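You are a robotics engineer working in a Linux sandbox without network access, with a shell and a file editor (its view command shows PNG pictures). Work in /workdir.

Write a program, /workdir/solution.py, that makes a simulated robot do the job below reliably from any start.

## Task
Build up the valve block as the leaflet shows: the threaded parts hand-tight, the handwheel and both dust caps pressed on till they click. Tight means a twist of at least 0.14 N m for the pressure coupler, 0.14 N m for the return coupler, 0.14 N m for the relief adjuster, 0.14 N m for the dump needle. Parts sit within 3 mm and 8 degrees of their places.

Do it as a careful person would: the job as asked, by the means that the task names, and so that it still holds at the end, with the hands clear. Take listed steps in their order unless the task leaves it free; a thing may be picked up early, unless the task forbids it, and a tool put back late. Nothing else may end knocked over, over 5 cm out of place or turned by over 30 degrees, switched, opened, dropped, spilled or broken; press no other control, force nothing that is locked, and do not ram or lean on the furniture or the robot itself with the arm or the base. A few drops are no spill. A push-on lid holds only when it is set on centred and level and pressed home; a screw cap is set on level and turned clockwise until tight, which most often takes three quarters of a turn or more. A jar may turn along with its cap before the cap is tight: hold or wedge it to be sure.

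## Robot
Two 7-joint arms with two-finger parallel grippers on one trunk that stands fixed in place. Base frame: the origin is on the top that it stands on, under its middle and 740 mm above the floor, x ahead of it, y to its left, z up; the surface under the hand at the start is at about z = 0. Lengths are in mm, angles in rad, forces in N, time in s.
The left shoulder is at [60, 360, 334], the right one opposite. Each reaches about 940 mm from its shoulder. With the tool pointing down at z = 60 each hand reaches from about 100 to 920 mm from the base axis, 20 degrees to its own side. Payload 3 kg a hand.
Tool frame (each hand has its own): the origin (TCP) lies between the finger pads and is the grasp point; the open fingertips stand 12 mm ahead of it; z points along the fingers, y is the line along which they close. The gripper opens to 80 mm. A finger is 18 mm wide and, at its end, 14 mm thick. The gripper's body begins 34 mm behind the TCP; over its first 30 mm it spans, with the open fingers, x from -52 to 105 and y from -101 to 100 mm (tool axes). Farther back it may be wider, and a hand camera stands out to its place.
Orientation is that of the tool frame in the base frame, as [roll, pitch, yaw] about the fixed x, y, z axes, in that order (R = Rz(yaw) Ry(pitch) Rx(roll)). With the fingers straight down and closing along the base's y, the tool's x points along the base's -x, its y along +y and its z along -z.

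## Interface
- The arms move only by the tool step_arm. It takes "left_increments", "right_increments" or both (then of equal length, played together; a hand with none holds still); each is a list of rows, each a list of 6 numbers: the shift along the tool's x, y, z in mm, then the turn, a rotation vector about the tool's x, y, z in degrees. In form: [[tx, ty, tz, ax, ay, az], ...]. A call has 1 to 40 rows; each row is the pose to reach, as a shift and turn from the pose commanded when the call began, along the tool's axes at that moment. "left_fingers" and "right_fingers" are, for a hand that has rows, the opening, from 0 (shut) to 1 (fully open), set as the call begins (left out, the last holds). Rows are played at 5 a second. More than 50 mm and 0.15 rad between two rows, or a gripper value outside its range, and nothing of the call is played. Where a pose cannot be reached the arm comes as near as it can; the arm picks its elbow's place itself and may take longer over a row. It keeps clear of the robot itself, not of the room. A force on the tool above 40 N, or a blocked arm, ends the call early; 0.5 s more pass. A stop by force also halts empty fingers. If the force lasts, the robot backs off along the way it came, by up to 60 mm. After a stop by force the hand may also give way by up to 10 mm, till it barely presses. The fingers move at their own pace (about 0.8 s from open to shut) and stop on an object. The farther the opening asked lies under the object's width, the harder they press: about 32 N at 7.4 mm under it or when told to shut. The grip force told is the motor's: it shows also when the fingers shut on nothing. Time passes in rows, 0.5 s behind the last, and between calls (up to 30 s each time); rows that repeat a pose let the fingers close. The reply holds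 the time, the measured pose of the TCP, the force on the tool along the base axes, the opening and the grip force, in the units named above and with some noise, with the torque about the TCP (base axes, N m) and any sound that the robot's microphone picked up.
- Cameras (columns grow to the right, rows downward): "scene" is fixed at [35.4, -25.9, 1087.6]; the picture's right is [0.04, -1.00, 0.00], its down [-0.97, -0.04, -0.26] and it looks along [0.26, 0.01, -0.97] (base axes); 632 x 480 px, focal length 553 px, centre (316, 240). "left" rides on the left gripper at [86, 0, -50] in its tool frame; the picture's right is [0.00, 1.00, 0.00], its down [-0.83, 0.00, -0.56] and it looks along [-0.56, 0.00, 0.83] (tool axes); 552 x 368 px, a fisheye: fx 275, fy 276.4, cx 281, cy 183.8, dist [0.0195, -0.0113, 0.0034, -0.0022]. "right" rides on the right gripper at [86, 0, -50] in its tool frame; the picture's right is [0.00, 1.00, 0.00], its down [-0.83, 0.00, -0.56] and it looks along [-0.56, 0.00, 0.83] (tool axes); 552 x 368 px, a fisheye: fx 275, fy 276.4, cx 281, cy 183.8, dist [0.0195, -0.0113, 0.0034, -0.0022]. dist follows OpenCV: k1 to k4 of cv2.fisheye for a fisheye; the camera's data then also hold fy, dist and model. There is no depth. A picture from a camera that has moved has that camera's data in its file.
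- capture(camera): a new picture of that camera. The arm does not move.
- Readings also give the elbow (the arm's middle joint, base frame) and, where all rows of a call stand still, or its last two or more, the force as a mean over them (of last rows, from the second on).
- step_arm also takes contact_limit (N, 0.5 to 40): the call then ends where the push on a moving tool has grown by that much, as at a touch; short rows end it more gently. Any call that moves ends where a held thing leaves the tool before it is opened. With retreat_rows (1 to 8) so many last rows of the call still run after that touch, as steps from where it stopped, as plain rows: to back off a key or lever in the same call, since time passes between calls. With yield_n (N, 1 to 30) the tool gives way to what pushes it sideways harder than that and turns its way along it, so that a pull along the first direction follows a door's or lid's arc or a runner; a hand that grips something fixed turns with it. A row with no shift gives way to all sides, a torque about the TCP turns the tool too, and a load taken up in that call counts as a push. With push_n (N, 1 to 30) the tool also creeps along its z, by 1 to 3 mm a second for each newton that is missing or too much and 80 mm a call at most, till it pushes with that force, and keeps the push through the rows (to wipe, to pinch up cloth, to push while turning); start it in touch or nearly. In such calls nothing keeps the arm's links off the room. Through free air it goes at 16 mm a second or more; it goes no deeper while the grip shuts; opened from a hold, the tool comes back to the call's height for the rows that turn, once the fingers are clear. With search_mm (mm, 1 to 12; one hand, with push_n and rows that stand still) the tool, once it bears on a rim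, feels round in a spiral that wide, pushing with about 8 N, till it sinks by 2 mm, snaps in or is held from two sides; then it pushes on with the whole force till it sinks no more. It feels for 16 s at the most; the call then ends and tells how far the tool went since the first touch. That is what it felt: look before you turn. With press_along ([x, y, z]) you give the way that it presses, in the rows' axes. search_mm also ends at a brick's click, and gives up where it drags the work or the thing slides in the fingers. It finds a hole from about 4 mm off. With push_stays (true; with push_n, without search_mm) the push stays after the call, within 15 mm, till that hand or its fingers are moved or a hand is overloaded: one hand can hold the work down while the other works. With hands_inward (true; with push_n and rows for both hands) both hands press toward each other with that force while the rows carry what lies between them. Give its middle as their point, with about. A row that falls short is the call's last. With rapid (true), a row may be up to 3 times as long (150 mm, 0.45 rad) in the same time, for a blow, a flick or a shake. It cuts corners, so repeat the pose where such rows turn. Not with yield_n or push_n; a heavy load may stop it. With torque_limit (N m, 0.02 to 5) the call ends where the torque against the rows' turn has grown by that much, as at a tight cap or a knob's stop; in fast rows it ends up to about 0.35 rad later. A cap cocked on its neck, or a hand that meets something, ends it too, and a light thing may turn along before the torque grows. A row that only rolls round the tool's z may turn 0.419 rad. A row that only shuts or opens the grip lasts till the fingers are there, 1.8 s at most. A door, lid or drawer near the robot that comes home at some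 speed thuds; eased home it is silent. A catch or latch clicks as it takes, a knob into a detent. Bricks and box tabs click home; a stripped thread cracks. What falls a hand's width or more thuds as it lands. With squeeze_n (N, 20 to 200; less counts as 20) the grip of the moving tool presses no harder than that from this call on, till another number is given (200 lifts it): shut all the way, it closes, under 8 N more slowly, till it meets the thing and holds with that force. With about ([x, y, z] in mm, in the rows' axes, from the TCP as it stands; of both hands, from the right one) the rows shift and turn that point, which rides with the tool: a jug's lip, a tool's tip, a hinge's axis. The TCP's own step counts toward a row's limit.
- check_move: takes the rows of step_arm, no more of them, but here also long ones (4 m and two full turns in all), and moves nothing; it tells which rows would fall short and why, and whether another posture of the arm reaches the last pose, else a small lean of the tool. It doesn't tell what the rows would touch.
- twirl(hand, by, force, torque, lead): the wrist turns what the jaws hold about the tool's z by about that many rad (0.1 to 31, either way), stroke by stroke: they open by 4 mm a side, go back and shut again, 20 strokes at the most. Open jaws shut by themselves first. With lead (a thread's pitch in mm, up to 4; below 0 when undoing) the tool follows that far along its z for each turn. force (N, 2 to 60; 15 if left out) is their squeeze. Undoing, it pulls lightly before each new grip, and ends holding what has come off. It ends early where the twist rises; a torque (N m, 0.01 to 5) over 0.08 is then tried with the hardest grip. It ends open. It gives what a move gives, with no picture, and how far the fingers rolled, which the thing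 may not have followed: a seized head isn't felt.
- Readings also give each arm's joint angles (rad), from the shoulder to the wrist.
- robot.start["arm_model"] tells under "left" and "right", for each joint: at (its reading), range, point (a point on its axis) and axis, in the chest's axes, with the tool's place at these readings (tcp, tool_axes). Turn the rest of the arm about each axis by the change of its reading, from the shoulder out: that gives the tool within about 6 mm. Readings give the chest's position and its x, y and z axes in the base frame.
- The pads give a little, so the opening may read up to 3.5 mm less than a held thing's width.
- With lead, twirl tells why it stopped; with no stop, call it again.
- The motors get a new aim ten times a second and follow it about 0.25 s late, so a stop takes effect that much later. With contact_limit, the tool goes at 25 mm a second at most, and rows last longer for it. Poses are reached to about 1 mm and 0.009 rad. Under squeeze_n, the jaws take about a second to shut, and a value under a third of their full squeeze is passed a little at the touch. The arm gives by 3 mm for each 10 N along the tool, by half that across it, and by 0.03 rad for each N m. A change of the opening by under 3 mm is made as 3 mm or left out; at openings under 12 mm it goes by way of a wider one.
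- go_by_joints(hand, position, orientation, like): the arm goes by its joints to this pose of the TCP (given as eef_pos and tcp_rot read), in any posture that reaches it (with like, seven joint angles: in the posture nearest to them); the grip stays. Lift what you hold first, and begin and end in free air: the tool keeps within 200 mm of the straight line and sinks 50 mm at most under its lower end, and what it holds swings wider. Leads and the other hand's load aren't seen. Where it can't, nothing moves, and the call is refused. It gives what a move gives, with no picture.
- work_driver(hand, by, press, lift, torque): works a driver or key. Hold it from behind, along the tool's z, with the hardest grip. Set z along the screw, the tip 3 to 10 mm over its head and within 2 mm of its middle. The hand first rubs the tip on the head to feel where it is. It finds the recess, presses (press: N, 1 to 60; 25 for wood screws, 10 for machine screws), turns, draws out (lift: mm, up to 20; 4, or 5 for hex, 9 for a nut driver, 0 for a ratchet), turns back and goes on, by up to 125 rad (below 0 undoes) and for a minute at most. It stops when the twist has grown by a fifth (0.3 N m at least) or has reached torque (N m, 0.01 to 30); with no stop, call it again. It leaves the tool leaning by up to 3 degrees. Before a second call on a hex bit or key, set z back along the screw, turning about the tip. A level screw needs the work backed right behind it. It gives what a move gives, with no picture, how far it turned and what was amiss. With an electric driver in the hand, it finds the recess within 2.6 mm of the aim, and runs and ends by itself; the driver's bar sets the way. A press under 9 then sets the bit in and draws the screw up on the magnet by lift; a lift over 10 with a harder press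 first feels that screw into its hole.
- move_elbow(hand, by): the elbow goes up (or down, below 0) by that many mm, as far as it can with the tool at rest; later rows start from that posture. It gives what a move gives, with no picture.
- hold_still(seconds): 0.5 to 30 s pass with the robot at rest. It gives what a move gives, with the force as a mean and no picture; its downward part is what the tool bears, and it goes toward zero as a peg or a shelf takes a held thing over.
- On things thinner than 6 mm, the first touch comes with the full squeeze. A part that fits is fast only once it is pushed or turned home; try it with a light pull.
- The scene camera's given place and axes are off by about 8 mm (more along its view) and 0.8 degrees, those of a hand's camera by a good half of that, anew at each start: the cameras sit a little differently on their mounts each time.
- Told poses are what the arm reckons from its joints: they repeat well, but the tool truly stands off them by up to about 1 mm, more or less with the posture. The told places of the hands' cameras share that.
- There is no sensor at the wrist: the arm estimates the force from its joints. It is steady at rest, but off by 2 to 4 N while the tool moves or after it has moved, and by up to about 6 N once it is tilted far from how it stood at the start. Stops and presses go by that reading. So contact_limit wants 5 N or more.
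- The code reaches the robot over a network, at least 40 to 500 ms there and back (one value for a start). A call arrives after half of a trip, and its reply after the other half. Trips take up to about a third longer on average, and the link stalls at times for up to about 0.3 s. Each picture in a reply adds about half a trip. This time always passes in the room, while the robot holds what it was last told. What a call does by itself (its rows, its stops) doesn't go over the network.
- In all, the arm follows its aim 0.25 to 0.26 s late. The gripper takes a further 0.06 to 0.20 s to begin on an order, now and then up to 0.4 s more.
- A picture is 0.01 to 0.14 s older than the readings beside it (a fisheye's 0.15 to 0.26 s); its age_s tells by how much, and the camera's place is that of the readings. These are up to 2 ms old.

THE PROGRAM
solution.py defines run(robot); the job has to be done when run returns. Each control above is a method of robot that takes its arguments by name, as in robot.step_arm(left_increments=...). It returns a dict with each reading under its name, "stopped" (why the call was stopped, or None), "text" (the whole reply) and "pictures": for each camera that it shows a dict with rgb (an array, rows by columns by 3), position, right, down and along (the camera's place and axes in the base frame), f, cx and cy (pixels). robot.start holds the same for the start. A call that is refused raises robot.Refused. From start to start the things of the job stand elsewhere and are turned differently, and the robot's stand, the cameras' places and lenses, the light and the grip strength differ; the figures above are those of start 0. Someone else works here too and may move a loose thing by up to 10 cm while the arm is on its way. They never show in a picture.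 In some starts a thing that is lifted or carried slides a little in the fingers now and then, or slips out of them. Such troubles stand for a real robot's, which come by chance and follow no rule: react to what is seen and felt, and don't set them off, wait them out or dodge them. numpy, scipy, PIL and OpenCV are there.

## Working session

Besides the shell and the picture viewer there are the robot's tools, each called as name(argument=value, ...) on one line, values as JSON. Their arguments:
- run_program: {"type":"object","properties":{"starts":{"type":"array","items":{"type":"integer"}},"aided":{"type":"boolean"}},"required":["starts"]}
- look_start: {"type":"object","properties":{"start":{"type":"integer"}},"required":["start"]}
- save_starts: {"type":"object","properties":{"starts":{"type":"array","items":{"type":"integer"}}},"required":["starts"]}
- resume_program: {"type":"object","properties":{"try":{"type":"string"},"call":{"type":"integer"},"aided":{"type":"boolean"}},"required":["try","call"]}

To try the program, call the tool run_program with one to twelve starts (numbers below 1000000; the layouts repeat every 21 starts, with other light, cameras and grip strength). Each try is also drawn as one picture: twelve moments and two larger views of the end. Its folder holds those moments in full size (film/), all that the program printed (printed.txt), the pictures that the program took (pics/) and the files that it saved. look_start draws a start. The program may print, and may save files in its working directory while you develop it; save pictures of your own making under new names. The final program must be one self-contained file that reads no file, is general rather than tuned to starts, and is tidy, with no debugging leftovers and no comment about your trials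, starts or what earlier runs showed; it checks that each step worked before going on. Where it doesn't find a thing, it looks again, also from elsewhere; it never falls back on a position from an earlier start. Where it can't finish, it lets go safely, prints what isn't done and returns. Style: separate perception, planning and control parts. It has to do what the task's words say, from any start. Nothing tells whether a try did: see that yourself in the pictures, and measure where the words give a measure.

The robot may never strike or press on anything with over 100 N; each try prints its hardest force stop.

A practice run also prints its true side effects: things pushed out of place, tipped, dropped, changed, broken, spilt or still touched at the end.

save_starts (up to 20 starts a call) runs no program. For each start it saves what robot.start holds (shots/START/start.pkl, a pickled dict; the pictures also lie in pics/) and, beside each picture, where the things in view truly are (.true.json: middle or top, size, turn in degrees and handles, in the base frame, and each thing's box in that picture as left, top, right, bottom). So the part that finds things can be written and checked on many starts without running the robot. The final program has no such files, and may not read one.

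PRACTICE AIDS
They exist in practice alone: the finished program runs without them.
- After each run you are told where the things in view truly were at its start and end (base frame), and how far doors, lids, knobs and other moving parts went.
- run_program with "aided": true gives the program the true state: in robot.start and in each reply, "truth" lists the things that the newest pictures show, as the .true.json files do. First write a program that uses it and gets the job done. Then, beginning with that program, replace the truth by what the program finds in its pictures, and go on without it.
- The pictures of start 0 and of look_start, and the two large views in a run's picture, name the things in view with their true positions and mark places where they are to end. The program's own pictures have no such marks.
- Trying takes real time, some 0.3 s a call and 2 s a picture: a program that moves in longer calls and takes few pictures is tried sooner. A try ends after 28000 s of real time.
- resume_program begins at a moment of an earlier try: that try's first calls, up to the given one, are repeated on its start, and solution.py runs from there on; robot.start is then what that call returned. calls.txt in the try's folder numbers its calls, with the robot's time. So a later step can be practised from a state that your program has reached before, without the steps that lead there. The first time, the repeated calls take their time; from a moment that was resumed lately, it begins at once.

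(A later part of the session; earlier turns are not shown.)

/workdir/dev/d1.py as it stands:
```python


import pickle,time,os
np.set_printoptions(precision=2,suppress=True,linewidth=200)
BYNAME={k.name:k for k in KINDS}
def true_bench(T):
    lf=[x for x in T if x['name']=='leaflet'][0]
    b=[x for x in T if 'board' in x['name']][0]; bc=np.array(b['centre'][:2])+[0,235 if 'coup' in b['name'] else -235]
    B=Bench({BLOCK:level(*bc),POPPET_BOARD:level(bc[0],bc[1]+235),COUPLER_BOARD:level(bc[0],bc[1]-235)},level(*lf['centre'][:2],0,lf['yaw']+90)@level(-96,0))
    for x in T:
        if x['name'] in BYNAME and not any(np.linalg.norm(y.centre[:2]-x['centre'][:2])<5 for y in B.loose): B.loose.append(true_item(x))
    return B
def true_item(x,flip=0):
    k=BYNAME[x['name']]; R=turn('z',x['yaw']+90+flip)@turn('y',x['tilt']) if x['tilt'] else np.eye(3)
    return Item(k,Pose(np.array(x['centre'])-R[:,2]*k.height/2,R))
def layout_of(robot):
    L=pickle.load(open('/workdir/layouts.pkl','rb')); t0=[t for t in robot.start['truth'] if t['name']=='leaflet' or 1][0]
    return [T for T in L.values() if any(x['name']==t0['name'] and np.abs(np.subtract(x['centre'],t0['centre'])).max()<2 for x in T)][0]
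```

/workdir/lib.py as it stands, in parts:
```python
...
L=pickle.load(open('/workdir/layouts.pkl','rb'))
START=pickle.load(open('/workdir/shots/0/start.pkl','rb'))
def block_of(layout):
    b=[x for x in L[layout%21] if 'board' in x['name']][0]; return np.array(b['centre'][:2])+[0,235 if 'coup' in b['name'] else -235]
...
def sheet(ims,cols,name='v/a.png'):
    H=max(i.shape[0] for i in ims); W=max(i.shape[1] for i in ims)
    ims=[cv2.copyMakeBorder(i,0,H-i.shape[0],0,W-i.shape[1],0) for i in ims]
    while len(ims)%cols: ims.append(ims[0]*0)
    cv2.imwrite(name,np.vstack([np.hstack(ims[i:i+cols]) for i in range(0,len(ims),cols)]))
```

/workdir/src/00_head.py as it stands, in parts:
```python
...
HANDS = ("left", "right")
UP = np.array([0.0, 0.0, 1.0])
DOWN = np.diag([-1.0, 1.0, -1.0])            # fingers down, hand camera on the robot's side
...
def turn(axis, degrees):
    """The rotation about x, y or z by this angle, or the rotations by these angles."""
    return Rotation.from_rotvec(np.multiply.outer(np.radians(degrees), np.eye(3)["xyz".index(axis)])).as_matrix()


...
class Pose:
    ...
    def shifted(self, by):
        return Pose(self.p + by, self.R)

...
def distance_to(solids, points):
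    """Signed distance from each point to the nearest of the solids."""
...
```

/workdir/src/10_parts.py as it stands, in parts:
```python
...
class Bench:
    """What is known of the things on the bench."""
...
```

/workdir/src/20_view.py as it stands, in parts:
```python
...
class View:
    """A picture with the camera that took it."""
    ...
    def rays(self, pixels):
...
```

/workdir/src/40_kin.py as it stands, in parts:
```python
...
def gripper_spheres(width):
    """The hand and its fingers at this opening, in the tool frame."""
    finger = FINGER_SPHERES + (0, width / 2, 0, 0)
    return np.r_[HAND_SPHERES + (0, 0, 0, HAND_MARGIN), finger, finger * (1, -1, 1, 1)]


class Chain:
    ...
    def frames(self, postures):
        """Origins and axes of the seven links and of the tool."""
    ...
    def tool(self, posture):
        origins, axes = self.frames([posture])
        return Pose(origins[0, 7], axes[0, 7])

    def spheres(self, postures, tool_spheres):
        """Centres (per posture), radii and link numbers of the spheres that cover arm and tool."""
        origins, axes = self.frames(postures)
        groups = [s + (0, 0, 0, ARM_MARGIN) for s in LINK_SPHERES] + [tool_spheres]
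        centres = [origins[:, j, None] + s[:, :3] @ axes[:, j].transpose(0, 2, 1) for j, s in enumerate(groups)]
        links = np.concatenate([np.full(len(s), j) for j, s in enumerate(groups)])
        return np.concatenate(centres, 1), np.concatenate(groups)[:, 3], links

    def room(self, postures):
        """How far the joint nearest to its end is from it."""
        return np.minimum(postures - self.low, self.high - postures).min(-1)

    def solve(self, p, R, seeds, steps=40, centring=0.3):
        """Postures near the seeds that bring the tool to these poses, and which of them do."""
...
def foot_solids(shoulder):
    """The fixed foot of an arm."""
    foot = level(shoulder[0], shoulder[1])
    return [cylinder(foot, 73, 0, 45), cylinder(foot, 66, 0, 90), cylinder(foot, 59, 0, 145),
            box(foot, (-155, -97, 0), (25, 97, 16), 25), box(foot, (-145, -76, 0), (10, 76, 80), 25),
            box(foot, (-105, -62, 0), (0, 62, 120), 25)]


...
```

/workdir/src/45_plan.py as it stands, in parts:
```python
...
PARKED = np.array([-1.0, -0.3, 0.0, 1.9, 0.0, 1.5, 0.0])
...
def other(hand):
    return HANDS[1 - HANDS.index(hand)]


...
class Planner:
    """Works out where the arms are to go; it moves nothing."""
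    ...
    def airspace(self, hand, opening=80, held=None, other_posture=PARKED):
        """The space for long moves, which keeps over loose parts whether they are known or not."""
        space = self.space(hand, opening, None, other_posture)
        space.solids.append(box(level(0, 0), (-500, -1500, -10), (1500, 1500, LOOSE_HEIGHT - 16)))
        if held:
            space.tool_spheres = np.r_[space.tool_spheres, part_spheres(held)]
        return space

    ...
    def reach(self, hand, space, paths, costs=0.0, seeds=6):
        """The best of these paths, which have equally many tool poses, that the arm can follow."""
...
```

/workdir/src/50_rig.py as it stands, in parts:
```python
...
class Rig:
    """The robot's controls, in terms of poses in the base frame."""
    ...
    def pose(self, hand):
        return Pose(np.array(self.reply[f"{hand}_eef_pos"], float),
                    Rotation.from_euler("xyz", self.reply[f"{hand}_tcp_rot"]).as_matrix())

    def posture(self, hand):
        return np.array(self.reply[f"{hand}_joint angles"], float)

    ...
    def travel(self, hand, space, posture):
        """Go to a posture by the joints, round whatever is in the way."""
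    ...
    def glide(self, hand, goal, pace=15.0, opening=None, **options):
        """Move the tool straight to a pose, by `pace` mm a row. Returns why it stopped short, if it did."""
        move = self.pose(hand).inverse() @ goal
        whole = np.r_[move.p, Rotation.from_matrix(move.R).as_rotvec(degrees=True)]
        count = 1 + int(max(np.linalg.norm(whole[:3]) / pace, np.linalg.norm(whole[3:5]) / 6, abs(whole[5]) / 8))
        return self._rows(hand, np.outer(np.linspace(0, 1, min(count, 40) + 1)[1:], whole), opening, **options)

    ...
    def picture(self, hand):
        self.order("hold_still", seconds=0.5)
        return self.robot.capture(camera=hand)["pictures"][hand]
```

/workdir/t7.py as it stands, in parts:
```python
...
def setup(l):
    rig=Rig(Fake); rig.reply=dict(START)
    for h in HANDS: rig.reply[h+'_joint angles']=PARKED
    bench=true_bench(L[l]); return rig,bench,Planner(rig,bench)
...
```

View /workdir/v/a.png

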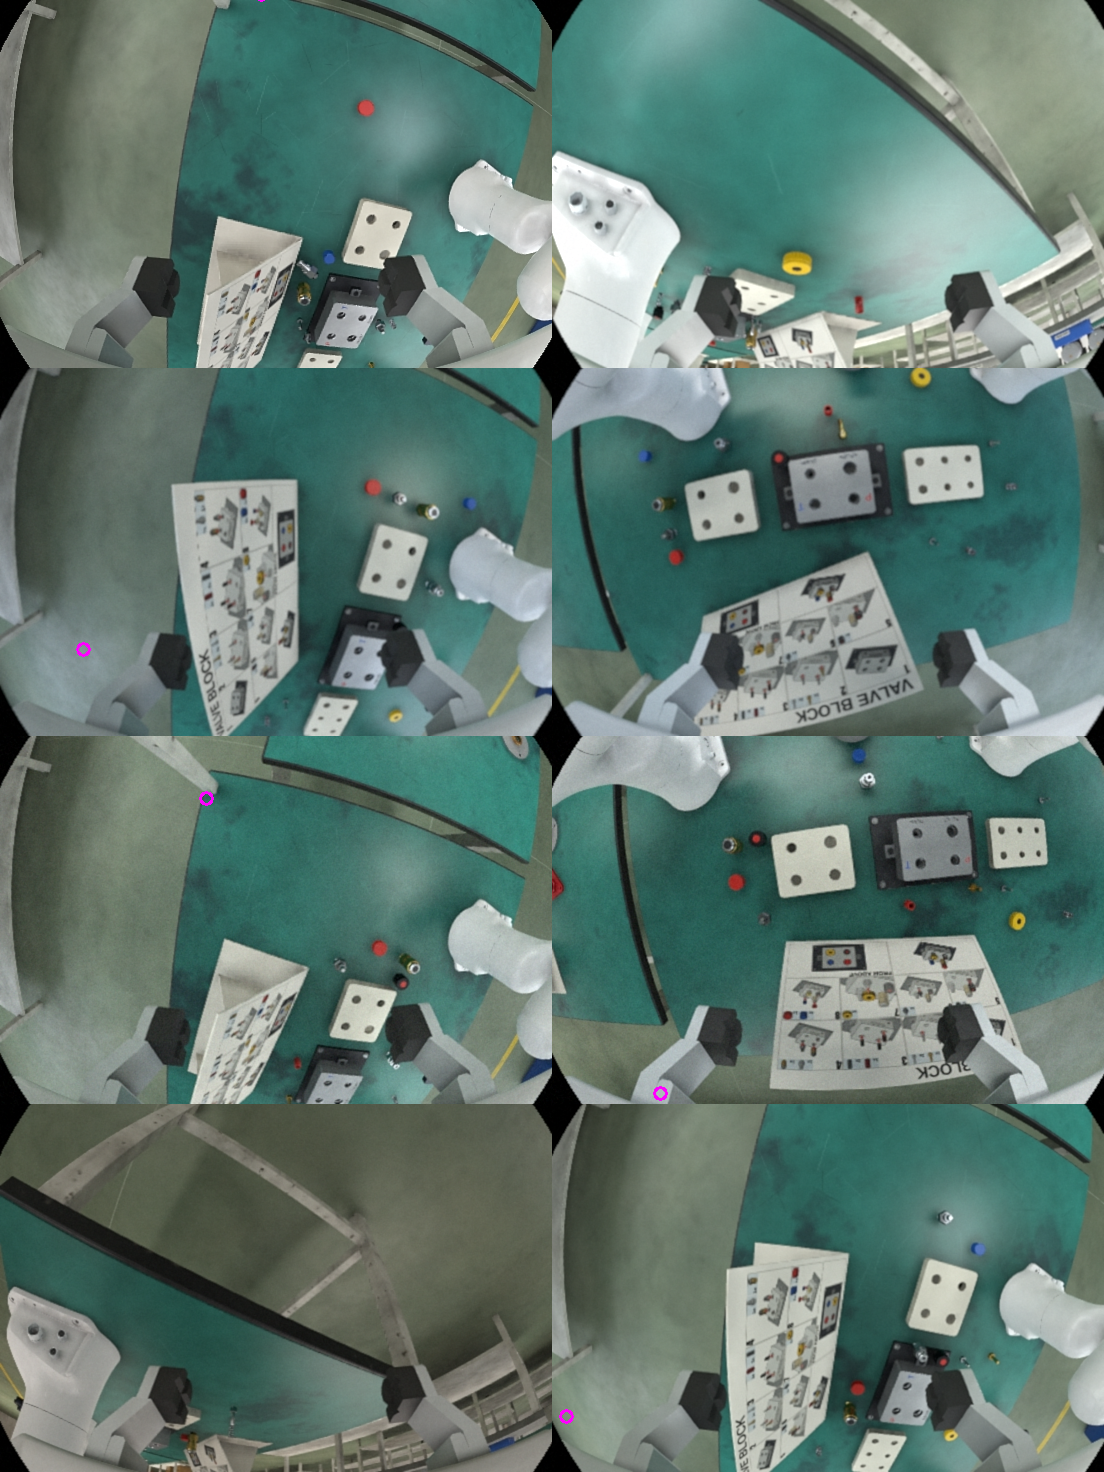

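```bash
cd /workdir && cat > dev/e10.py <<'E'
import pickle
def run(robot):
    rig=Rig(robot); bench=Bench(); plan=Planner(rig,bench); shots=[]
    for h in HANDS:
        T=rig.pose(h)
        if T.p[2]<350: rig.glide(h,T.shifted((350-T.p[2])*UP),25)
    def park(h):
        if np.abs(rig.posture(h)-PARKED).max()>0.3: rig.travel(h,plan.airspace(h,80,None,rig.posture(other(h))),PARKED)
    park('left'); park('right')
    for h,s in (('left',1),('right',-1)):
        for p,yaw,pitch in (((400,s*200,520),0,-75),((400,s*200,520),s*45,-75),((420,s*380,420),-s*20,-60),((380,s*300,480),s*80,-50)):
            # camera on the far side looks back; use the camera on the robot's side, tool pitched forward
            R=turn('z',yaw)@turn('y',pitch*0.7)@DOWN
            r=plan.reach(h,plan.airspace(h),[[Pose(np.array(p,float),R)]])
            if not r: print('none',h,p,yaw); continue
            try: rig.travel(h,plan.airspace(h),r.posture)
            except Trouble as e: print(e); continue
            pic=dict(rig.picture(h)); pic.update(tag='look',hand=h,truth=None,now={k:v for k,v in rig.reply.items() if k not in('truth','pictures','text')}); shots.append(pic)
        park(h)
    pickle.dump(shots,open('shots.pkl','wb'))
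E
cat src/00_head.py src/10_parts.py src/40_kin.py src/45_plan.py src/50_rig.py dev/e10.py > solution.py
```

```text
(no output)
```

run_program(starts=[35,41,25])

```text
start 35: the program ran to its end; ended at 49 s after 33 calls; force stops 0; side effects: none; picture: runs/016_start35/film.png
truly, at the start (base frame, mm): check poppet middle [230.0, 282.0, 21.0], turned -28.0 degrees; check spring middle [328.0, 321.0, 16.0], turned -62.0 degrees; check poppet middle [429.0, 114.0, 21.0], turned 21.0 degrees; check spring middle [461.0, 202.0, 16.0], turned 111.0 degrees; relief poppet middle [177.0, -46.0, 7.0], turned -84.0 degrees; relief spring middle [138.0, -66.0, 16.0], turned -47.0 degrees; pressure coupler middle [258.0, -445.0, 33.0], turned 104.0 degrees; return coupler middle [168.0, -284.0, 28.0], turned 10.0 degrees; relief adjuster middle [222.0, -171.0, 29.0], turned -41.0 degrees; dump needle middle [326.0, -451.0, 28.0], turned -42.0 degrees; pressure dust cap middle [382.0, -458.0, 9.0], turned 82.0 degrees; return dust cap middle [134.0, -496.0, 12.0], turned 41.0 degrees; dump handwheel middle [79.0, 137.0, 9.0], turned -134.0 degrees; leaflet middle [578.0, -206.0, 133.0], turned -76.0 degrees; coupler board middle [290.0, -315.0, 12.0], turned -90.0 degrees
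truly, at the end (base frame, mm): check poppet middle [230.0, 282.0, 21.0], turned -28.0 degrees; check spring middle [328.0, 321.0, 16.0], turned -62.0 degrees; check poppet middle [429.0, 114.0, 21.0], turned 21.0 degrees; check spring middle [461.0, 202.0, 16.0], turned 111.0 degrees; relief poppet middle [177.0, -46.0, 7.0], turned -84.0 degrees; relief spring middle [138.0, -66.0, 16.0], turned -47.0 degrees; pressure coupler middle [258.0, -445.0, 33.0], turned 104.0 degrees; return coupler middle [168.0, -284.0, 28.0], turned 10.0 degrees; relief adjuster middle [222.0, -171.0, 29.0], turned -41.0 degrees; dump needle middle [326.0, -451.0, 28.0], turned -42.0 degrees; pressure dust cap middle [382.0, -458.0, 9.0], turned 82.0 degrees; return dust cap middle [134.0, -496.0, 12.0], turned 41.0 degrees; dump handwheel middle [79.0, 137.0, 9.0], turned -134.0 degrees

start 41: the program ran to its end; ended at 49 s after 33 calls; force stops 0; side effects: none; picture: runs/016_start41/film.png
truly, at the start (base frame, mm): check poppet middle [393.0, 302.0, 21.0], turned -19.0 degrees; check spring middle [482.0, 527.0, 16.0], turned 171.0 degrees; check poppet middle [187.0, 448.0, 21.0], turned -52.0 degrees; check spring middle [43.0, 190.0, 16.0], turned 156.0 degrees; relief poppet middle [383.0, 219.0, 21.0], turned -114.0 degrees; relief spring middle [401.0, 66.0, 16.0], turned 130.0 degrees; pressure coupler middle [234.0, -266.0, 33.0], turned 70.0 degrees; return coupler middle [148.0, 10.0, 28.0], turned -77.0 degrees; relief adjuster middle [230.0, -216.0, 19.0], turned 78.0 degrees; dump needle middle [388.0, -228.0, 28.0], turned -32.0 degrees; pressure dust cap middle [306.0, -279.0, 9.0], turned 78.0 degrees; return dust cap middle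 [88.0, 3.0, 12.0], turned -83.0 degrees; dump handwheel middle [474.0, 343.0, 9.0], turned -137.0 degrees; leaflet middle [565.0, 1.0, 133.0], turned -96.0 degrees; poppet board middle [290.0, 355.0, 10.0], turned -90.0 degrees
truly, at the end (base frame, mm): check poppet middle [393.0, 302.0, 21.0], turned -19.0 degrees; check spring middle [482.0, 527.0, 16.0], turned 171.0 degrees; check poppet middle [187.0, 448.0, 21.0], turned -52.0 degrees; check spring middle [43.0, 190.0, 16.0], turned 156.0 degrees; relief poppet middle [383.0, 219.0, 21.0], turned -114.0 degrees; relief spring middle [401.0, 66.0, 16.0], turned 130.0 degrees; pressure coupler middle [234.0, -266.0, 33.0], turned 70.0 degrees; return coupler middle [148.0, 10.0, 28.0], turned -77.0 degrees; relief adjuster middle [230.0, -216.0, 19.0], turned 78.0 degrees; dump needle middle [388.0, -228.0, 28.0], turned -32.0 degrees; pressure dust cap middle [306.0, -279.0, 9.0], turned 78.0 degrees; return dust cap middle [88.0, 3.0, 12.0], turned -83.0 degrees; dump handwheel middle [474.0, 343.0, 9.0], turned -137.0 degrees

start 25: the program ran to its end; ended at 57 s after 33 calls; force stops 0; side effects: none; picture: runs/016_start25/film.png
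truly, at the start (base frame, mm): check poppet middle [383.0, 320.0, 21.0], turned -33.0 degrees; check spring middle [99.0, -42.0, 16.0], turned -5.0 degrees; check poppet middle [175.0, -181.0, 21.0], turned 128.0 degrees; check spring middle [457.0, 175.0, 16.0], turned -87.0 degrees; relief poppet middle [93.0, -201.0, 21.0], turned 135.0 degrees; relief spring middle [268.0, 343.0, 16.0], turned -54.0 degrees; pressure coupler middle [415.0, 3.0, 33.0], turned -125.0 degrees; return coupler middle [309.0, -193.0, 38.0], turned -174.0 degrees; relief adjuster middle [250.0, -184.0, 29.0], turned 99.0 degrees; dump needle middle [343.0, -478.0, 28.0], turned 75.0 degrees; pressure dust cap middle [412.0, -60.0, 9.0], turned 68.0 degrees; return dust cap middle [240.0, -440.0, 12.0], turned -65.0 degrees; dump handwheel middle [94.0, 61.0, 9.0], turned 66.0 degrees; leaflet middle [583.0, -138.0, 133.0], turned -84.0 degrees; poppet board middle [290.0, 155.0, 10.0], turned -90.0 degrees
truly, at the end (base frame, mm): check poppet middle [383.0, 320.0, 21.0], turned -33.0 degrees; check spring middle [99.0, -42.0, 16.0], turned -5.0 degrees; check poppet middle [175.0, -181.0, 21.0], turned 128.0 degrees; check spring middle [457.0, 175.0, 16.0], turned -87.0 degrees; relief poppet middle [93.0, -201.0, 21.0], turned 135.0 degrees; relief spring middle [268.0, 343.0, 16.0], turned -54.0 degrees; pressure coupler middle [415.0, 3.0, 33.0], turned -125.0 degrees; return coupler middle [309.0, -193.0, 38.0], turned -174.0 degrees; relief adjuster middle [250.0, -184.0, 29.0], turned 99.0 degrees; dump needle middle [343.0, -478.0, 28.0], turned 75.0 degrees; pressure dust cap middle [412.0, -60.0, 9.0], turned 68.0 degrees; return dust cap middle [240.0, -440.0,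 12.0], turned -65.0 degrees; dump handwheel middle [94.0, 61.0, 9.0], turned 66.0 degrees
```

```bash
cd /workdir && cat > t12.py <<'E'
from lib import *
ims=[]
for st in (35,41):
    S=pickle.load(open(f'runs/016_start{st}/shots.pkl','rb'))
    for i,s in enumerate(S):
        if i in (0,1,4,5,6,3): ims.append(cv2.rotate(s['rgb'][...,::-1],cv2.ROTATE_180)); print(st,i,np.round(s['position']),np.round(s['along'],2))
sheet(ims,3)
E
OMP_NUM_THREADS=1 python t12.py
```

```text
35 0 [306. 202. 483.] [ 1.   -0.   -0.06]
35 1 [334. 136. 483.] [ 0.71  0.71 -0.06]
35 3 [361. 203. 472.] [ 0.16  0.92 -0.36]
35 4 [ 308. -200.  483.] [ 1.   -0.   -0.06]
35 5 [ 335. -135.  483.] [ 0.71 -0.7  -0.06]
35 6 [ 329. -414.  400.] [ 0.91  0.33 -0.24]
41 0 [307. 201. 483.] [ 1.    0.   -0.06]
41 1 [333. 136. 482.] [ 0.71  0.7  -0.06]
41 3 [362. 204. 472.] [ 0.16  0.92 -0.35]
41 4 [ 308. -200.  483.] [ 1.    0.   -0.06]
41 5 [ 335. -135.  483.] [ 0.7  -0.71 -0.06]
41 6 [ 329. -413.  400.] [ 0.91  0.33 -0.24]
```

View /workdir/v/a.png

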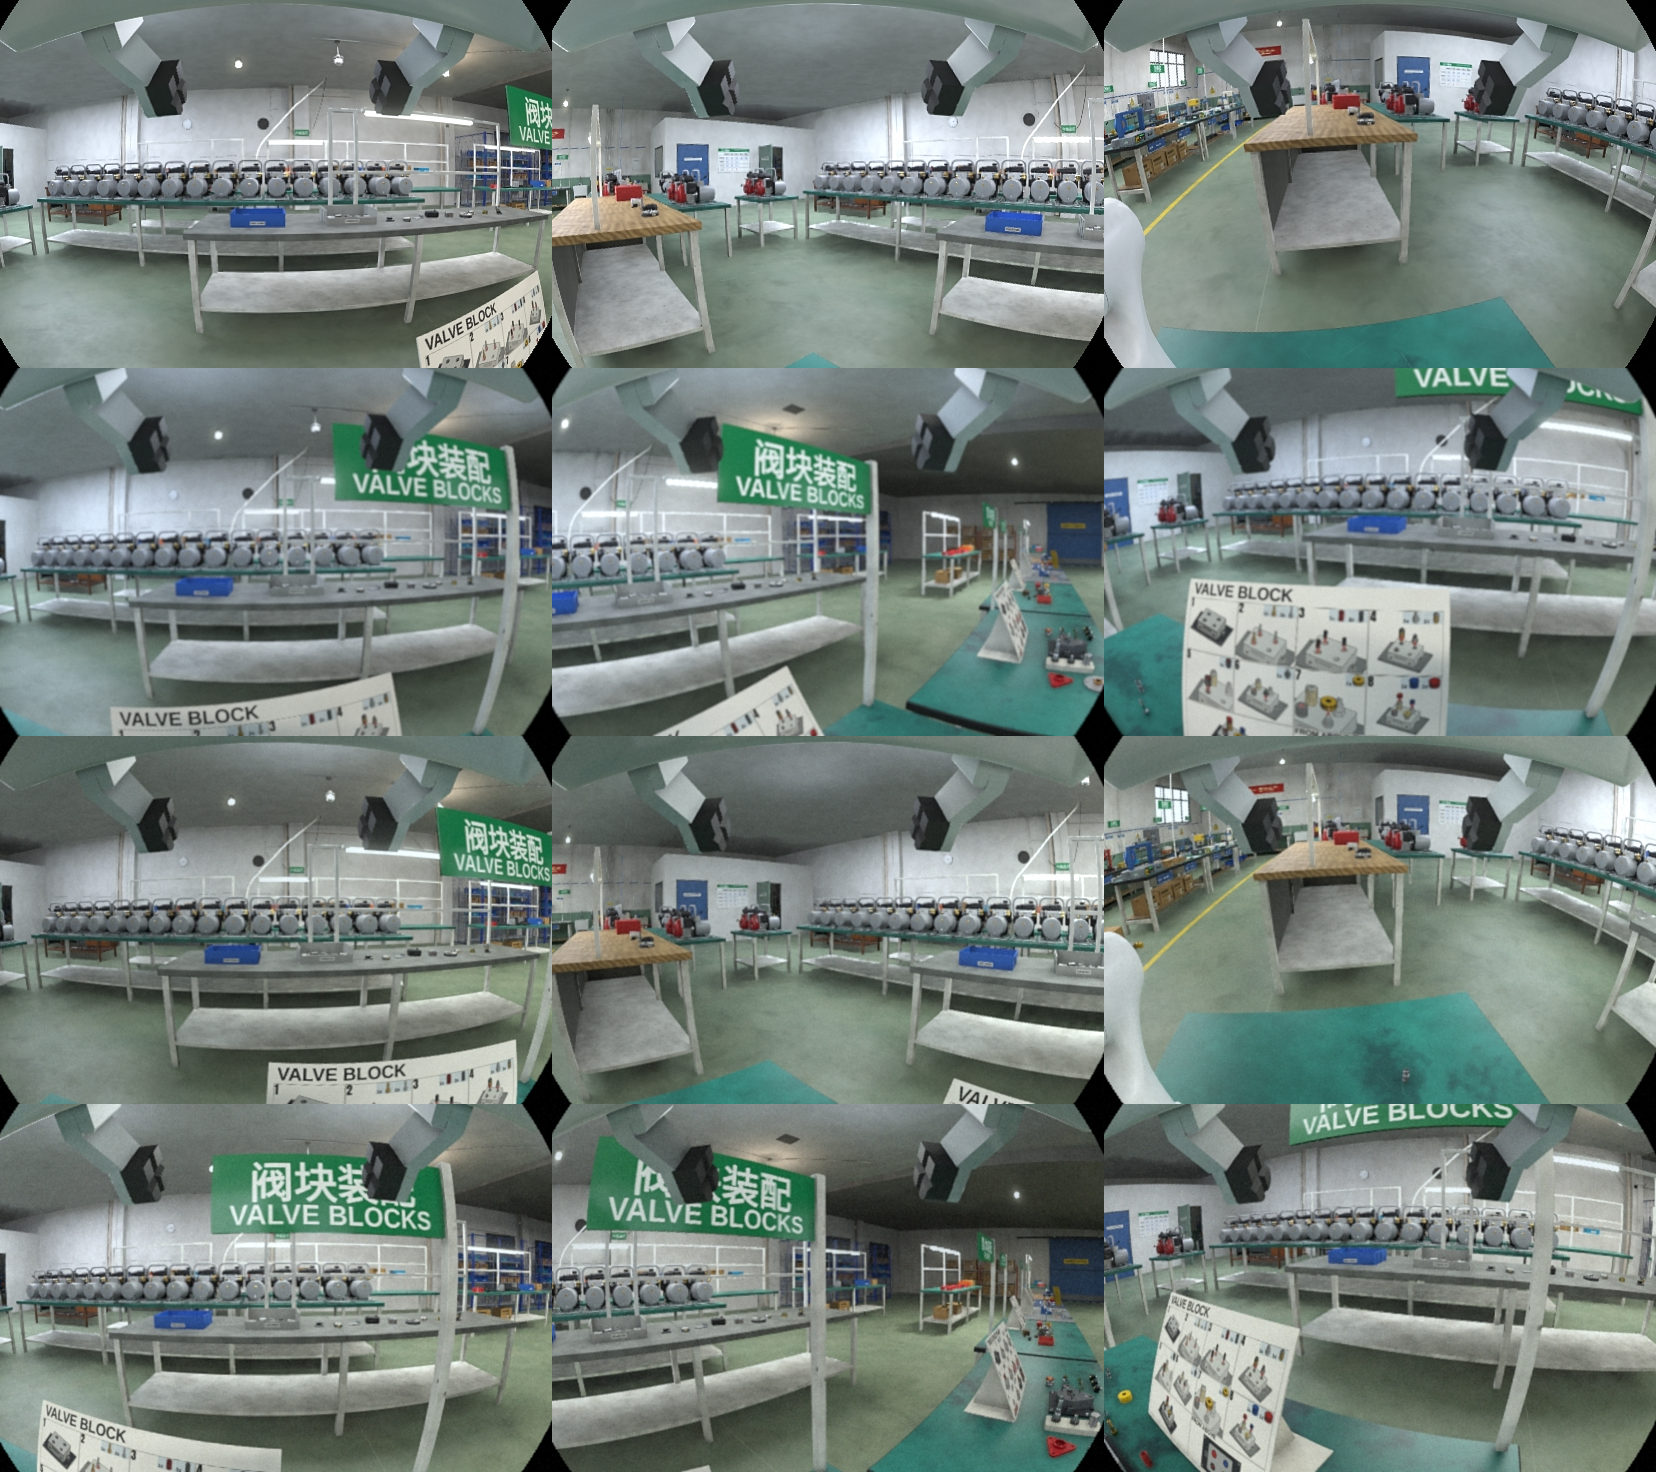

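```bash
cd /workdir && cat > t13.py <<'E'
from lib import *
D={35:{'TL':[(4,333,56),(5,169,56),(0,507,86)],'BL':[(4,336,131),(5,166,131),(6,292,27),(0,510,143)],'ptop':[(4,509,79),(5,320,94)],'pfoot':[(5,317,335),(6,487,345)],'cornerFL':[(1,260,353),(3,398,297)]},
41:{'TL':[(4,213,52),(5,47,33),(0,437,74)],'BL':[(4,211,130),(5,35,125),(6,186,39),(0,440,140)],'ptop':[(4,446,60),(5,266,72)],'pfoot':[(6,398,346)],'cornerFL':[(1,216,326),(3,363,257)]}}
for st in D:
    S=pickle.load(open(f'runs/016_start{st}/shots.pkl','rb')); print(st,block_of(st))
    for k,obs in D[st].items():
        A=np.zeros((3,3));b=np.zeros(3)
        for i,u,v in obs:
            V=View('a',S[i]); r=V.rays(np.array([[551-u,367-v]],float))[0]; P=np.eye(3)-np.outer(r,r); A+=P; b+=P@V.camera.p
        if k in('pfoot','cornerFL'): A[2,2]+=100
        print(' ',k,np.linalg.solve(A,b).round())
for l in range(21): 
    T=L[l]; P=np.array([x['centre'] for x in T if x['name'] not in ('leaflet',) and 'board' not in x['name']]); lf=[x for x in T if x['name']=='leaflet'][0]
    b=block_of(l); Q=P[:,:2]-b
    print(l,b,'rel min',Q.min(0),'max',Q.max(0),'abs',P[:,:2].min(0),P[:,:2].max(0),'leaflet rel',np.array(lf['centre'][:2])-b,lf['yaw'])
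E
OMP_NUM_THREADS=1 python t13.py
```

```text
35 [290. -80.]
  TL [ 730. -303.  664.]
  BL [ 733. -304.  541.]
  ptop [ 729. -710.  676.]
  pfoot [ 734. -723.    0.]
  cornerFL [749. 593.  -0.]
41 [290. 120.]
  TL [ 732. -107.  667.]
  BL [ 735. -106.  542.]
  ptop [ 770. -559.  704.]
  pfoot [ 733. -524.   -0.]
  cornerFL [742. 781.  -0.]
0 [290. -80.] rel min [-144. -414.] max [190. 394.] abs [ 146. -494.] [480. 314.] leaflet rel [287.  11.] -103.0
1 [290. -30.] rel min [-215. -418.] max [220. 327.] abs [  75. -448.] [510. 297.] leaflet rel [290. -56.] -96.0
2 [290. 120.] rel min [-182. -443.] max [216. 385.] abs [ 108. -323.] [506. 505.] leaflet rel [256. -24.] -88.0
3 [ 290. -180.] rel min [-159. -414.] max [128. 415.] abs [ 131. -594.] [418. 235.] leaflet rel [ 294. -105.] -91.0
4 [290. -80.] rel min [-197. -398.] max [166. 423.] abs [  93. -478.] [456. 343.] leaflet rel [294. -58.] -84.0
5 [290. 220.] rel min [-181. -437.] max [147. 443.] abs [ 109. -217.] [437. 663.] leaflet rel [303.  77.] -88.0
6 [290.  20.] rel min [-206. -441.] max [145. 405.] abs [  84. -421.] [435. 425.] leaflet rel [272.  36.] -94.0
7 [290.  20.] rel min [-250. -408.] max [128. 167.] abs [  40. -388.] [418. 187.] leaflet rel [273.  57.] -96.0
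8 [290.  20.] rel min [-175. -493.] max [181. 411.] abs [ 115. -473.] [471. 431.] leaflet rel [262.  17.] -91.0
9 [ 240. -230.] rel min [-190. -439.] max [173. 149.] abs [  50. -669.] [413. -81.] leaflet rel [313. -25.] -97.0
10 [ 290. -180.] rel min [-213. -416.] max [169. 416.] abs [  77. -596.] [459. 236.] leaflet rel [286. 105.] -86.0
11 [290.  20.] rel min [-233. -444.] max [110. 367.] abs [  57. -424.] [400. 387.] leaflet rel [275.  51.] -89.0
12 [ 290. -130.] rel min [-215. -440.] max [134. 464.] abs [  75. -570.] [424. 334.] leaflet rel [275.  51.] -93.0
13 [ 240. -230.] rel min [-224. -446.] max [144. 386.] abs [  16. -676.] [384. 156.] leaflet rel [288.  79.] -91.0
14 [290. -80.] rel min [-211. -416.] max [171. 401.] abs [  79. -496.] [461. 321.] leaflet rel [ 288. -126.] -76.0
15 [ 290. -180.] rel min [-140. -428.] max [136. 379.] abs [ 150. -608.] [426. 199.] leaflet rel [296.  35.] -102.0
16 [290. -80.] rel min [-137. -415.] max [142. 483.] abs [ 153. -495.] [432. 403.] leaflet rel [262.  -2.] -92.0
17 [290. -80.] rel min [-195. -383.] max [138. 398.] abs [  95. -463.] [428. 318.] leaflet rel [285. -41.] -84.0
18 [290.  20.] rel min [-166. -443.] max [135. 416.] abs [ 124. -423.] [425. 436.] leaflet rel [307.  54.] -81.0
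19 [ 290. -180.] rel min [-166. -412.] max [147. 402.] abs [ 124. -592.] [437. 222.] leaflet rel [316.  18.] -81.0
20 [290. 120.] rel min [-247. -399.] max [192. 407.] abs [  43. -279.] [482. 527.] leaflet rel [ 275. -119.] -96.0
```

```bash
cd /workdir && cat > t14.py <<'E'
from t7 import *
rig,bench,plan=setup(1)
def feats(h,q,o):
    C=rig.chains[h]; c,r,l=C.spheres([q],gripper_spheres(80)); c=c[0]
    oc,orr,ol=rig.chains[other(h)].spheres([o],gripper_spheres(80)); out={}
    for name,S in (('post',rig.mast[3:]),('mfoot',rig.mast[:3]),('ofoot',foot_solids(rig.chains[other(h)].shoulder)),('foot',foot_solids(C.shoulder))):
        g=distance_to(S,c)-r; g[l<2]=999; k=g.argmin(); out[name]=(round(g[k]),l[k])
    D=np.linalg.norm(c[:,None]-oc[0],axis=-1)-r[:,None]-orr; a,b=np.unravel_index(D.argmin(),D.shape); out['other']=(round(D.min()),l[a],ol[b])
    D=np.linalg.norm(c[:,None]-c,axis=-1)-r[:,None]-r; D[(l[:,None]<4)|(l[None]>1)]=999; a,b=np.unravel_index(D.argmin(),D.shape); out['self']=(round(D.min()),l[a],l[b])
    return out
f=lambda d:' '.join(k+':'+'/'.join(str(int(x)) for x in v) for k,v in d.items())
acc=[]
for d in sorted(glob.glob('runs/015*')):
    if not os.path.exists(d+'/moves.pkl'): continue
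    M=pickle.load(open(d+'/moves.pkl','rb')); seen=[]
    for h,a,b,o,r in M:
        if r is None:
            if any(np.abs(b-s).max()<0.25 for s in seen): continue
            seen.append(b); C=rig.chains[h]
            P=np.array([C.tool(q).p for q in np.linspace(a,b,11)]); dev=np.linalg.norm(P-np.linspace(P[0],P[-1],11),axis=1).max(); sink=min(P[0,2],P[-1,2])-P[:,2].min()
            print(d[-2:],h[0],'tcp',C.tool(b).p.round(),'q',b,'dq %.1f dev %.0f sink %.0f room %.2f'%(np.abs(b-a).max(),dev,sink,C.room(b)),f(feats(h,b,o)))
        else: acc.append((h,r,o,feats(h,r,o),np.abs(r-b).max()))
print(len(acc))
for k in ('post','other','self','ofoot','foot','mfoot'):
    print(k)
    for h,r,o,F,e in sorted(acc,key=lambda a:a[3][k][0])[:5]: print('   ',h[0],rig.chains[h].tool(r).p.round(),f(F),round(e,2))
E
OMP_NUM_THREADS=1 python t14.py | cut -c1-220; grep -h "lost view\|trouble" runs/015*/printed.txt | cut -c1-330 | sort | uniq -c | sort -rn | head -8
```

```text
21 l tcp [ 326. -359.  163.] q [ 0.99  0.79  0.29  1.43 -0.27  0.75  0.08] dq 1.3 dev 39 sink 0 room 0.94 post:154/3 mfoot:302/7 ofoot:119/7 foot:279/2 other:48/7/1 self:205/4/1
25 l tcp [383. 320. 117.] q [ 1.36 -1.03 -1.56  2.83 -1.38  1.07 -3.44] dq 0.3 dev 2 sink 0 room 0.20 post:382/7 mfoot:332/7 ofoot:592/7 foot:170/7 other:543/7/1 self:79/4/1
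25 l tcp [ 256. -425.  100.] q [ 0.93  1.22  0.68  0.96 -0.47  0.99 -0.94] dq 0.6 dev 47 sink 0 room 0.51 post:146/3 mfoot:233/2 ofoot:65/7 foot:226/2 other:41/5/1 self:212/4/1
29 l tcp [314. 187. 129.] q [ 1.84 -0.99 -1.44  2.86 -1.31  1.17 -3.4 ] dq 1.4 dev 78 sink 0 room 0.17 post:257/7 mfoot:200/7 ofoot:424/7 foot:157/7 other:379/7/1 self:72/5/1
29 l tcp [ 270. -332.  159.] q [ 0.62  1.12  1.03  1.23 -0.73  1.34 -1.92] dq 0.8 dev 54 sink 0 room 0.61 post:237/3 mfoot:303/2 ofoot:124/7 foot:240/2 other:60/6/1 self:210/4/1
29 l tcp [333. 494. 107.] q [ 0.77 -0.62 -1.47  2.89 -1.17  0.79 -3.29] dq 1.1 dev 8 sink 0 room 0.15 post:362/2 mfoot:426/7 ofoot:712/7 foot:162/7 other:501/0/1 self:64/5/1
30 l tcp [ 288. -252.  167.] q [ 1.66  0.54 -0.52  1.86  0.62  0.79  1.68] dq 0.7 dev 18 sink 0 room 0.39 post:82/3 mfoot:221/7 ofoot:136/7 foot:303/2 other:53/7/1 self:181/4/1
30 l tcp [ 296. -221.  165.] q [ 1.39  0.6  -0.25  1.62  0.15  1.23 -0.07] dq 1.4 dev 9 sink 0 room 1.12 post:103/3 mfoot:237/7 ofoot:125/7 foot:297/2 other:45/7/1 self:196/4/1
30 l tcp [ 43. -96.  98.] q [ 1.5   0.35  0.14  2.23 -0.17  0.99 -0.11] dq 1.5 dev 6 sink 0 room 0.80 post:31/7 mfoot:30/7 ofoot:117/6 foot:317/2 other:46/5/1 self:150/4/1
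30 l tcp [  64. -113.  103.] q [ 1.34  0.32  0.25  2.28 -0.26  0.85 -0.6 ] dq 0.5 dev 1 sink 0 room 0.76 post:27/7 mfoot:32/7 ofoot:92/7 foot:319/2 other:43/5/1 self:145/4/1
32 l tcp [314. 187. 129.] q [ 1.84 -0.99 -1.44  2.86 -1.31  1.17 -3.4 ] dq 1.4 dev 77 sink 0 room 0.17 post:257/7 mfoot:200/7 ofoot:423/7 foot:157/7 other:378/7/1 self:72/5/1
32 l tcp [ 270. -332.  159.] q [ 0.62  1.12  1.03  1.23 -0.73  1.34 -1.92] dq 1.4 dev 97 sink 0 room 0.61 post:237/3 mfoot:303/2 ofoot:124/7 foot:240/2 other:60/6/1 self:210/4/1
32 l tcp [  52. -112.  103.] q [ 1.45  0.26  0.14  2.38 -0.16  0.67 -0.24] dq 1.0 dev 6 sink 0 room 0.66 post:31/5 mfoot:40/7 ofoot:124/7 foot:313/7 other:68/5/1 self:135/4/1
32 l tcp [  79. -113.  106.] q [ 1.18  0.23  0.33  2.49 -0.11  0.44  1.67] dq 0.9 dev 0 sink 0 room 0.41 post:39/7 mfoot:19/7 ofoot:85/7 foot:301/7 other:77/7/0 self:123/4/1
32 l tcp [  89. -111.  107.] q [ 1.13  0.23  0.36  2.48 -0.13  0.48  1.21] dq 0.5 dev 0 sink 0 room 0.56 post:30/7 mfoot:35/7 ofoot:90/7 foot:313/7 other:81/7/0 self:124/4/1
32 l tcp [ 279. -382.  157.] q [ 0.86  0.86  0.51  1.43 -0.22  0.69  0.69] dq 0.9 dev 5 sink 0 room 0.87 post:177/3 mfoot:297/7 ofoot:93/7 foot:272/2 other:55/5/1 self:205/4/1
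32 l tcp [ 276. -366.  113.] q [ 0.84  1.03  0.64  1.24 -0.51  1.02  0.12] dq 0.6 dev 4 sink 0 room 0.70 post:178/3 mfoot:283/7 ofoot:63/7 foot:252/2 other:47/7/1 self:210/4/1
32 l tcp [ 295. -368.  115.] q [ 0.9   1.07  0.56  1.08 -0.38  1.14  0.49] dq 0.3 dev 2 sink 0 room 0.66 post:162/3 mfoot:280/2 ofoot:112/7 foot:246/2 other:68/5/1 self:212/4/1
33 l tcp [ 301. -341.  101.] q [ 0.98  0.89  0.29  1.38 -0.04  0.86  0.46] dq 0.9 dev 9 sink 1 room 0.84 post:153/3 mfoot:273/7 ofoot:116/7 foot:269/2 other:76/5/1 self:206/4/1
33 l tcp [ 270. -332.  159.] q [ 0.62  1.12  1.03  1.23 -0.73  1.34 -1.92] dq 0.5 dev 42 sink 0 room 0.61 post:237/3 mfoot:303/2 ofoot:124/7 foot:240/2 other:59/6/1 self:210/4/1
33 l tcp [  91. -154.  103.] q [ 1.59  0.32 -0.05  2.3  -0.37  0.59  0.11] dq 0.8 dev 1 sink 0 room 0.73 post:56/5 mfoot:41/7 ofoot:87/7 foot:318/2 other:53/5/1 self:143/4/1
33 l tcp [ 108. -147.  101.] q [ 1.71  0.31 -0.2   2.37 -0.33  0.48  1.05] dq 0.5 dev 0 sink 0 room 0.67 post:43/7 mfoot:36/7 ofoot:71/7 foot:319/2 other:64/5/1 self:136/4/1
34 l tcp [ 296. -221.  165.] q [ 1.39  0.6  -0.25  1.62  0.15  1.23 -0.07] dq 1.1 dev 35 sink 0 room 1.12 post:103/3 mfoot:237/7 ofoot:125/7 foot:297/2 other:44/7/1 self:196/4/1
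34 l tcp [ 288. -252.  167.] q [ 1.66  0.54 -0.52  1.86  0.62  0.79  1.68] dq 0.7 dev 16 sink 0 room 0.39 post:82/3 mfoot:221/7 ofoot:136/7 foot:303/2 other:53/7/1 self:181/4/1
34 l tcp [ 59. -94.  98.] q [ 1.08  0.26  0.45  2.44  0.04  0.62 -2.48] dq 1.1 dev 0 sink 0 room 0.59 post:46/7 mfoot:26/7 ofoot:114/7 foot:318/4 other:69/5/1 self:128/4/1
34 l tcp [ 21. -98. 108.] q [ 0.66  0.32  0.92  2.51 -0.55  0.5  -2.93] dq 0.7 dev 5 sink 4 room 0.53 post:23/5 mfoot:37/7 ofoot:96/7 foot:305/5 other:91/7/0 self:120/4/1
34 l tcp [  46. -105.  105.] q [ 0.82  0.3   0.73  2.46 -0.3   0.56 -2.58] dq 0.3 dev 1 sink 0 room 0.58 post:39/5 mfoot:44/7 ofoot:80/7 foot:319/5 other:72/7/0 self:126/4/1
35 l tcp [ 235. -268.   98.] q [ 1.25  0.62 -0.    1.83  0.51  0.71  1.33] dq 0.6 dev 8 sink 2 room 0.75 post:116/3 mfoot:185/7 ofoot:58/7 foot:296/2 other:42/7/0 self:184/4/1
35 l tcp [ 327. -416.   98.] q [ 1.19  1.21  0.03  0.78  0.18  1.05 -1.09] dq 1.2 dev 38 sink 4 room 0.52 post:91/3 mfoot:195/3 ofoot:126/7 foot:228/2 other:74/5/1 self:210/4/1
35 l tcp [ 286. -381.  129.] q [ 1.02  0.92  0.28  1.28  0.19  0.86 -1.29] dq 0.1 dev 1 sink 0 room 0.81 post:144/3 mfoot:301/4 ofoot:112/7 foot:265/2 other:68/5/1 self:209/4/1
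36 l tcp [ 290. -412.  118.] q [1.13 1.11 0.21 0.92 0.03 1.04 0.44] dq 1.0 dev 12 sink 0 room 0.62 post:106/3 mfoot:239/3 ofoot:94/7 foot:242/2 other:51/5/1 self:212/4/1
36 l tcp [ 317. -425.  115.] q [ 1.09  1.23  0.32  0.73 -0.14  1.09 -0.08] dq 0.5 dev 3 sink 0 room 0.50 post:106/3 mfoot:208/3 ofoot:121/7 foot:225/2 other:68/5/1 self:209/4/1
36 l tcp [ 193. -241.   98.] q [ 1.38  0.58 -0.12  1.89  0.69  0.86  0.96] dq 0.4 dev 3 sink 0 room 1.12 post:101/3 mfoot:153/7 ofoot:61/7 foot:299/2 other:42/7/0 self:180/4/1
40 l tcp [ 294. -409.  117.] q [1.12 1.09 0.21 0.95 0.03 1.03 0.44] dq 1.0 dev 11 sink 0 room 0.63 post:108/3 mfoot:242/3 ofoot:97/7 foot:243/2 other:52/5/1 self:212/4/1
40 l tcp [ 319. -423.  114.] q [ 1.08  1.21  0.31  0.76 -0.13  1.07 -0.08] dq 0.5 dev 3 sink 0 room 0.51 post:109/3 mfoot:213/3 ofoot:122/7 foot:227/2 other:69/5/1 self:210/4/1
40 l tcp [  78. -167.   98.] q [ 1.39  0.35  0.18  2.31 -1.02  0.55 -1.06] dq 0.5 dev 10 sink 0 room 0.73 post:46/5 mfoot:38/7 ofoot:43/7 foot:317/2 other:41/7/0 self:142/4/1
40 l tcp [ 107. -118.  136.] q [ 1.41  0.16  0.12  2.44 -0.67  0.62 -0.92] dq 0.2 dev 2 sink 0 room 0.59 post:43/7 mfoot:39/7 ofoot:92/7 foot:312/7 other:66/7/1 self:128/4/1
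40 l tcp [ 218. -245.  100.] q [ 1.36  0.61 -0.1   1.81  0.41  0.88  0.87] dq 0.5 dev 4 sink 0 room 1.12 post:101/3 mfoot:191/7 ofoot:71/7 foot:297/2 other:47/5/1 self:185/4/1
41 l tcp [  62. -131.  159.] q [ 2.37  0.19 -0.75  2.4  -0.12  0.66  1.91] dq 1.4 dev 85 sink 0 room 0.17 post:19/5 mfoot:59/7 ofoot:85/7 foot:325/2 other:51/7/1 self:133/4/1
1707
post
    r [ 66. 114. 118.] post:7/4 mfoot:53/7 ofoot:77/7 foot:288/4 other:64/7/0 self:128/4/1 0.0
    r [ 42. 190. 102.] post:7/4 mfoot:62/7 ofoot:56/7 foot:302/2 other:28/5/0 self:155/4/1 0.01
    r [ 78. 137. 109.] post:9/4 mfoot:33/7 ofoot:62/7 foot:305/2 other:51/7/0 self:137/4/1 0.01
    r [112. 107. 107.] post:15/4 mfoot:23/7 ofoot:111/7 foot:299/7 other:89/7/0 self:122/4/1 0.08
    l [106. -34. 209.] post:17/7 mfoot:83/7 ofoot:200/7 foot:259/7 other:117/7/1 self:99/4/1 0.03
other
    l [ 170. -183.   93.] post:106/4 mfoot:80/7 ofoot:61/7 foot:312/2 other:22/5/1 self:153/4/1 0.01
    r [198. 242. 108.] post:174/4 mfoot:167/7 ofoot:60/7 foot:292/2 other:24/4/0 self:179/4/1 0.01
    r [175. 234. 107.] post:117/4 mfoot:123/4 ofoot:53/7 foot:258/2 other:26/7/0 self:165/4/1 0.03
    r [298. 318. 118.] post:249/4 mfoot:255/4 ofoot:81/7 foot:211/2 other:28/4/0 self:206/4/1 0.08
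    r [ 42. 190. 102.] post:7/4 mfoot:62/7 ofoot:56/7 foot:302/2 other:28/5/0 self:155/4/1 0.01
self
    l [185. 198. 107.] post:104/4 mfoot:100/7 ofoot:377/4 foot:42/7 other:290/4/1 self:12/5/0 0.0
    l [267. 342. 107.] post:272/2 mfoot:293/7 ofoot:566/7 foot:93/7 other:447/3/2 self:15/5/1 0.03
    r [ 258. -445.  127.] post:350/2 mfoot:349/7 ofoot:650/7 foot:60/7 other:526/0/0 self:21/5/1 0.13
    l [268. 311. 108.] post:264/3 mfoot:288/7 ofoot:555/7 foot:87/7 other:438/3/2 self:22/5/1 0.03
    r [ 232. -693.  124.] post:305/2 mfoot:472/2 ofoot:704/2 foot:170/4 other:475/1/0 self:27/4/0 0.08
ofoot
    r [ 94. 176.  99.] post:42/4 mfoot:50/7 ofoot:46/7 foot:313/2 other:39/5/0 self:144/4/1 0.03
    l [ 130. -164.  104.] post:103/7 mfoot:55/7 ofoot:50/7 foot:309/2 other:34/5/1 self:147/4/1 0.01
    r [116. 171. 106.] post:55/4 mfoot:55/7 ofoot:53/7 foot:310/2 other:37/7/0 self:146/4/1 0.01
    l [ 154. -176.  101.] post:130/5 mfoot:102/7 ofoot:53/7 foot:310/2 other:46/7/0 self:145/4/1 0.01
    r [175. 234. 107.] post:117/4 mfoot:123/4 ofoot:53/7 foot:258/2 other:26/7/0 self:165/4/1 0.03
foot
    l [185. 198. 107.] post:104/4 mfoot:100/7 ofoot:377/4 foot:42/7 other:290/4/1 self:12/5/0 0.0
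    l [247. 408. 117.] post:314/2 mfoot:333/7 ofoot:627/7 foot:43/7 other:476/0/1 self:32/7/0 0.21
    r [ 258. -445.  127.] post:350/2 mfoot:349/7 ofoot:650/7 foot:60/7 other:526/0/0 self:21/5/1 0.13
    r [ 180. -257.  103.] post:189/5 mfoot:152/7 ofoot:409/5 foot:60/7 other:328/5/0 self:52/7/0 0.1
    l [293. 431. 108.] post:294/2 mfoot:353/7 ofoot:636/7 foot:85/7 other:497/0/1 self:58/7/1 0.04
mfoot
    l [ 86. -71.  97.] post:32/7 mfoot:16/7 ofoot:139/6 foot:293/7 other:44/5/1 self:140/4/1 0.01
    l [ 79. -16. 116.] post:23/7 mfoot:16/7 ofoot:189/7 foot:244/7 other:154/5/1 self:105/4/1 0.02
    l [  63. -103.  104.] post:53/5 mfoot:17/7 ofoot:88/7 foot:307/7 other:63/5/1 self:131/4/1 0.05
    l [136. -57. 101.] post:53/5 mfoot:17/7 ofoot:147/7 foot:256/7 other:130/7/1 self:106/4/1 0.03
    l [130. -62.  98.] post:66/7 mfoot:19/7 ofoot:171/7 foot:254/5 other:143/7/1 self:102/4/1 0.02
     25   lost view the robot refused: it found no way there; nothing moved
     10   lost view stopped (right hand): the arm was blocked (hand on something outside); the commanded pose is now the measured one
      7   lost view found no clear way for the arm
      4   lost view stopped (right hand): the arm was blocked; the commanded pose is now the measured one
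      2   lost view stopped (right hand): the force on the tool passed its limit at 40 N (the readings are from after the stop); the commanded pose is now the measured one
      1 trouble 9 relief adjuster found no clear way for the arm
      1 trouble 3 dump handwheel the robot refused: it found no way there; nothing moved
      1 trouble 11 return dust cap the robot refused: it found no way there; nothing moved
```

```bash
cd /workdir && cat > t15.py <<'E'
from t7 import *
rig,bench,plan=setup(1)
A=[];Rf=[]
for d in sorted(glob.glob('runs/015*')):
    if not os.path.exists(d+'/moves.pkl'): continue
    for h,a,b,o,r in pickle.load(open(d+'/moves.pkl','rb')):
        if r is None: Rf.append((h,b,o,a,d[-2:]))
        elif np.abs(r-b).max()<0.5: A.append((h,r,o,a,d[-2:]))
import matplotlib
E
cat > t15.py <<'E'
from t7 import *
rig,bench,plan=setup(1)
A=[];Rf=[]
for d in sorted(glob.glob('runs/015*')):
    if not os.path.exists(d+'/moves.pkl'): continue
    for h,a,b,o,r in pickle.load(open(d+'/moves.pkl','rb')):
        if r is None: Rf.append((h,b,o,a,d[-2:]))
        elif np.abs(r-b).max()<0.5: A.append((h,r,o,a,d[-2:]))
print(START['arm_model']['left']['range'],START['arm_model']['right']['range'])
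ims=[]
for link in (4,5,6,7):
  for ax in (0,2):
    im=np.full((400,800,3),255,np.uint8)
    for S,col in ((A,None),(Rf,(0,0,255))):
        for h,q,o,a,_ in S:
            p=rig.chains[h].frames([q])[0][0,link]
            cv2.circle(im,(int(400-p[1]*0.6),int(390-(p[ax]+(100 if ax==0 else 0))*0.55)),2,col or ((0,160,0) if h=='left' else (255,150,0)),-1)
    ims.append(im)
sheet(ims[:2]+ims[4:],2)
E
OMP_NUM_THREADS=1 python t15.py
```

```text
[[-2.86234, 2.86234], [-1.72788, 1.72788], [-2.86234, 2.86234], [0.10472, 3.03687], [-2.86234, 2.86234], [-0.57596, 3.12414], [-3.64774, 2.07694]] [[-2.86234, 2.86234], [-1.72788, 1.72788], [-2.86234, 2.86234], [0.10472, 3.03687], [-2.86234, 2.86234], [-0.57596, 3.12414], [-3.64774, 2.07694]]
```

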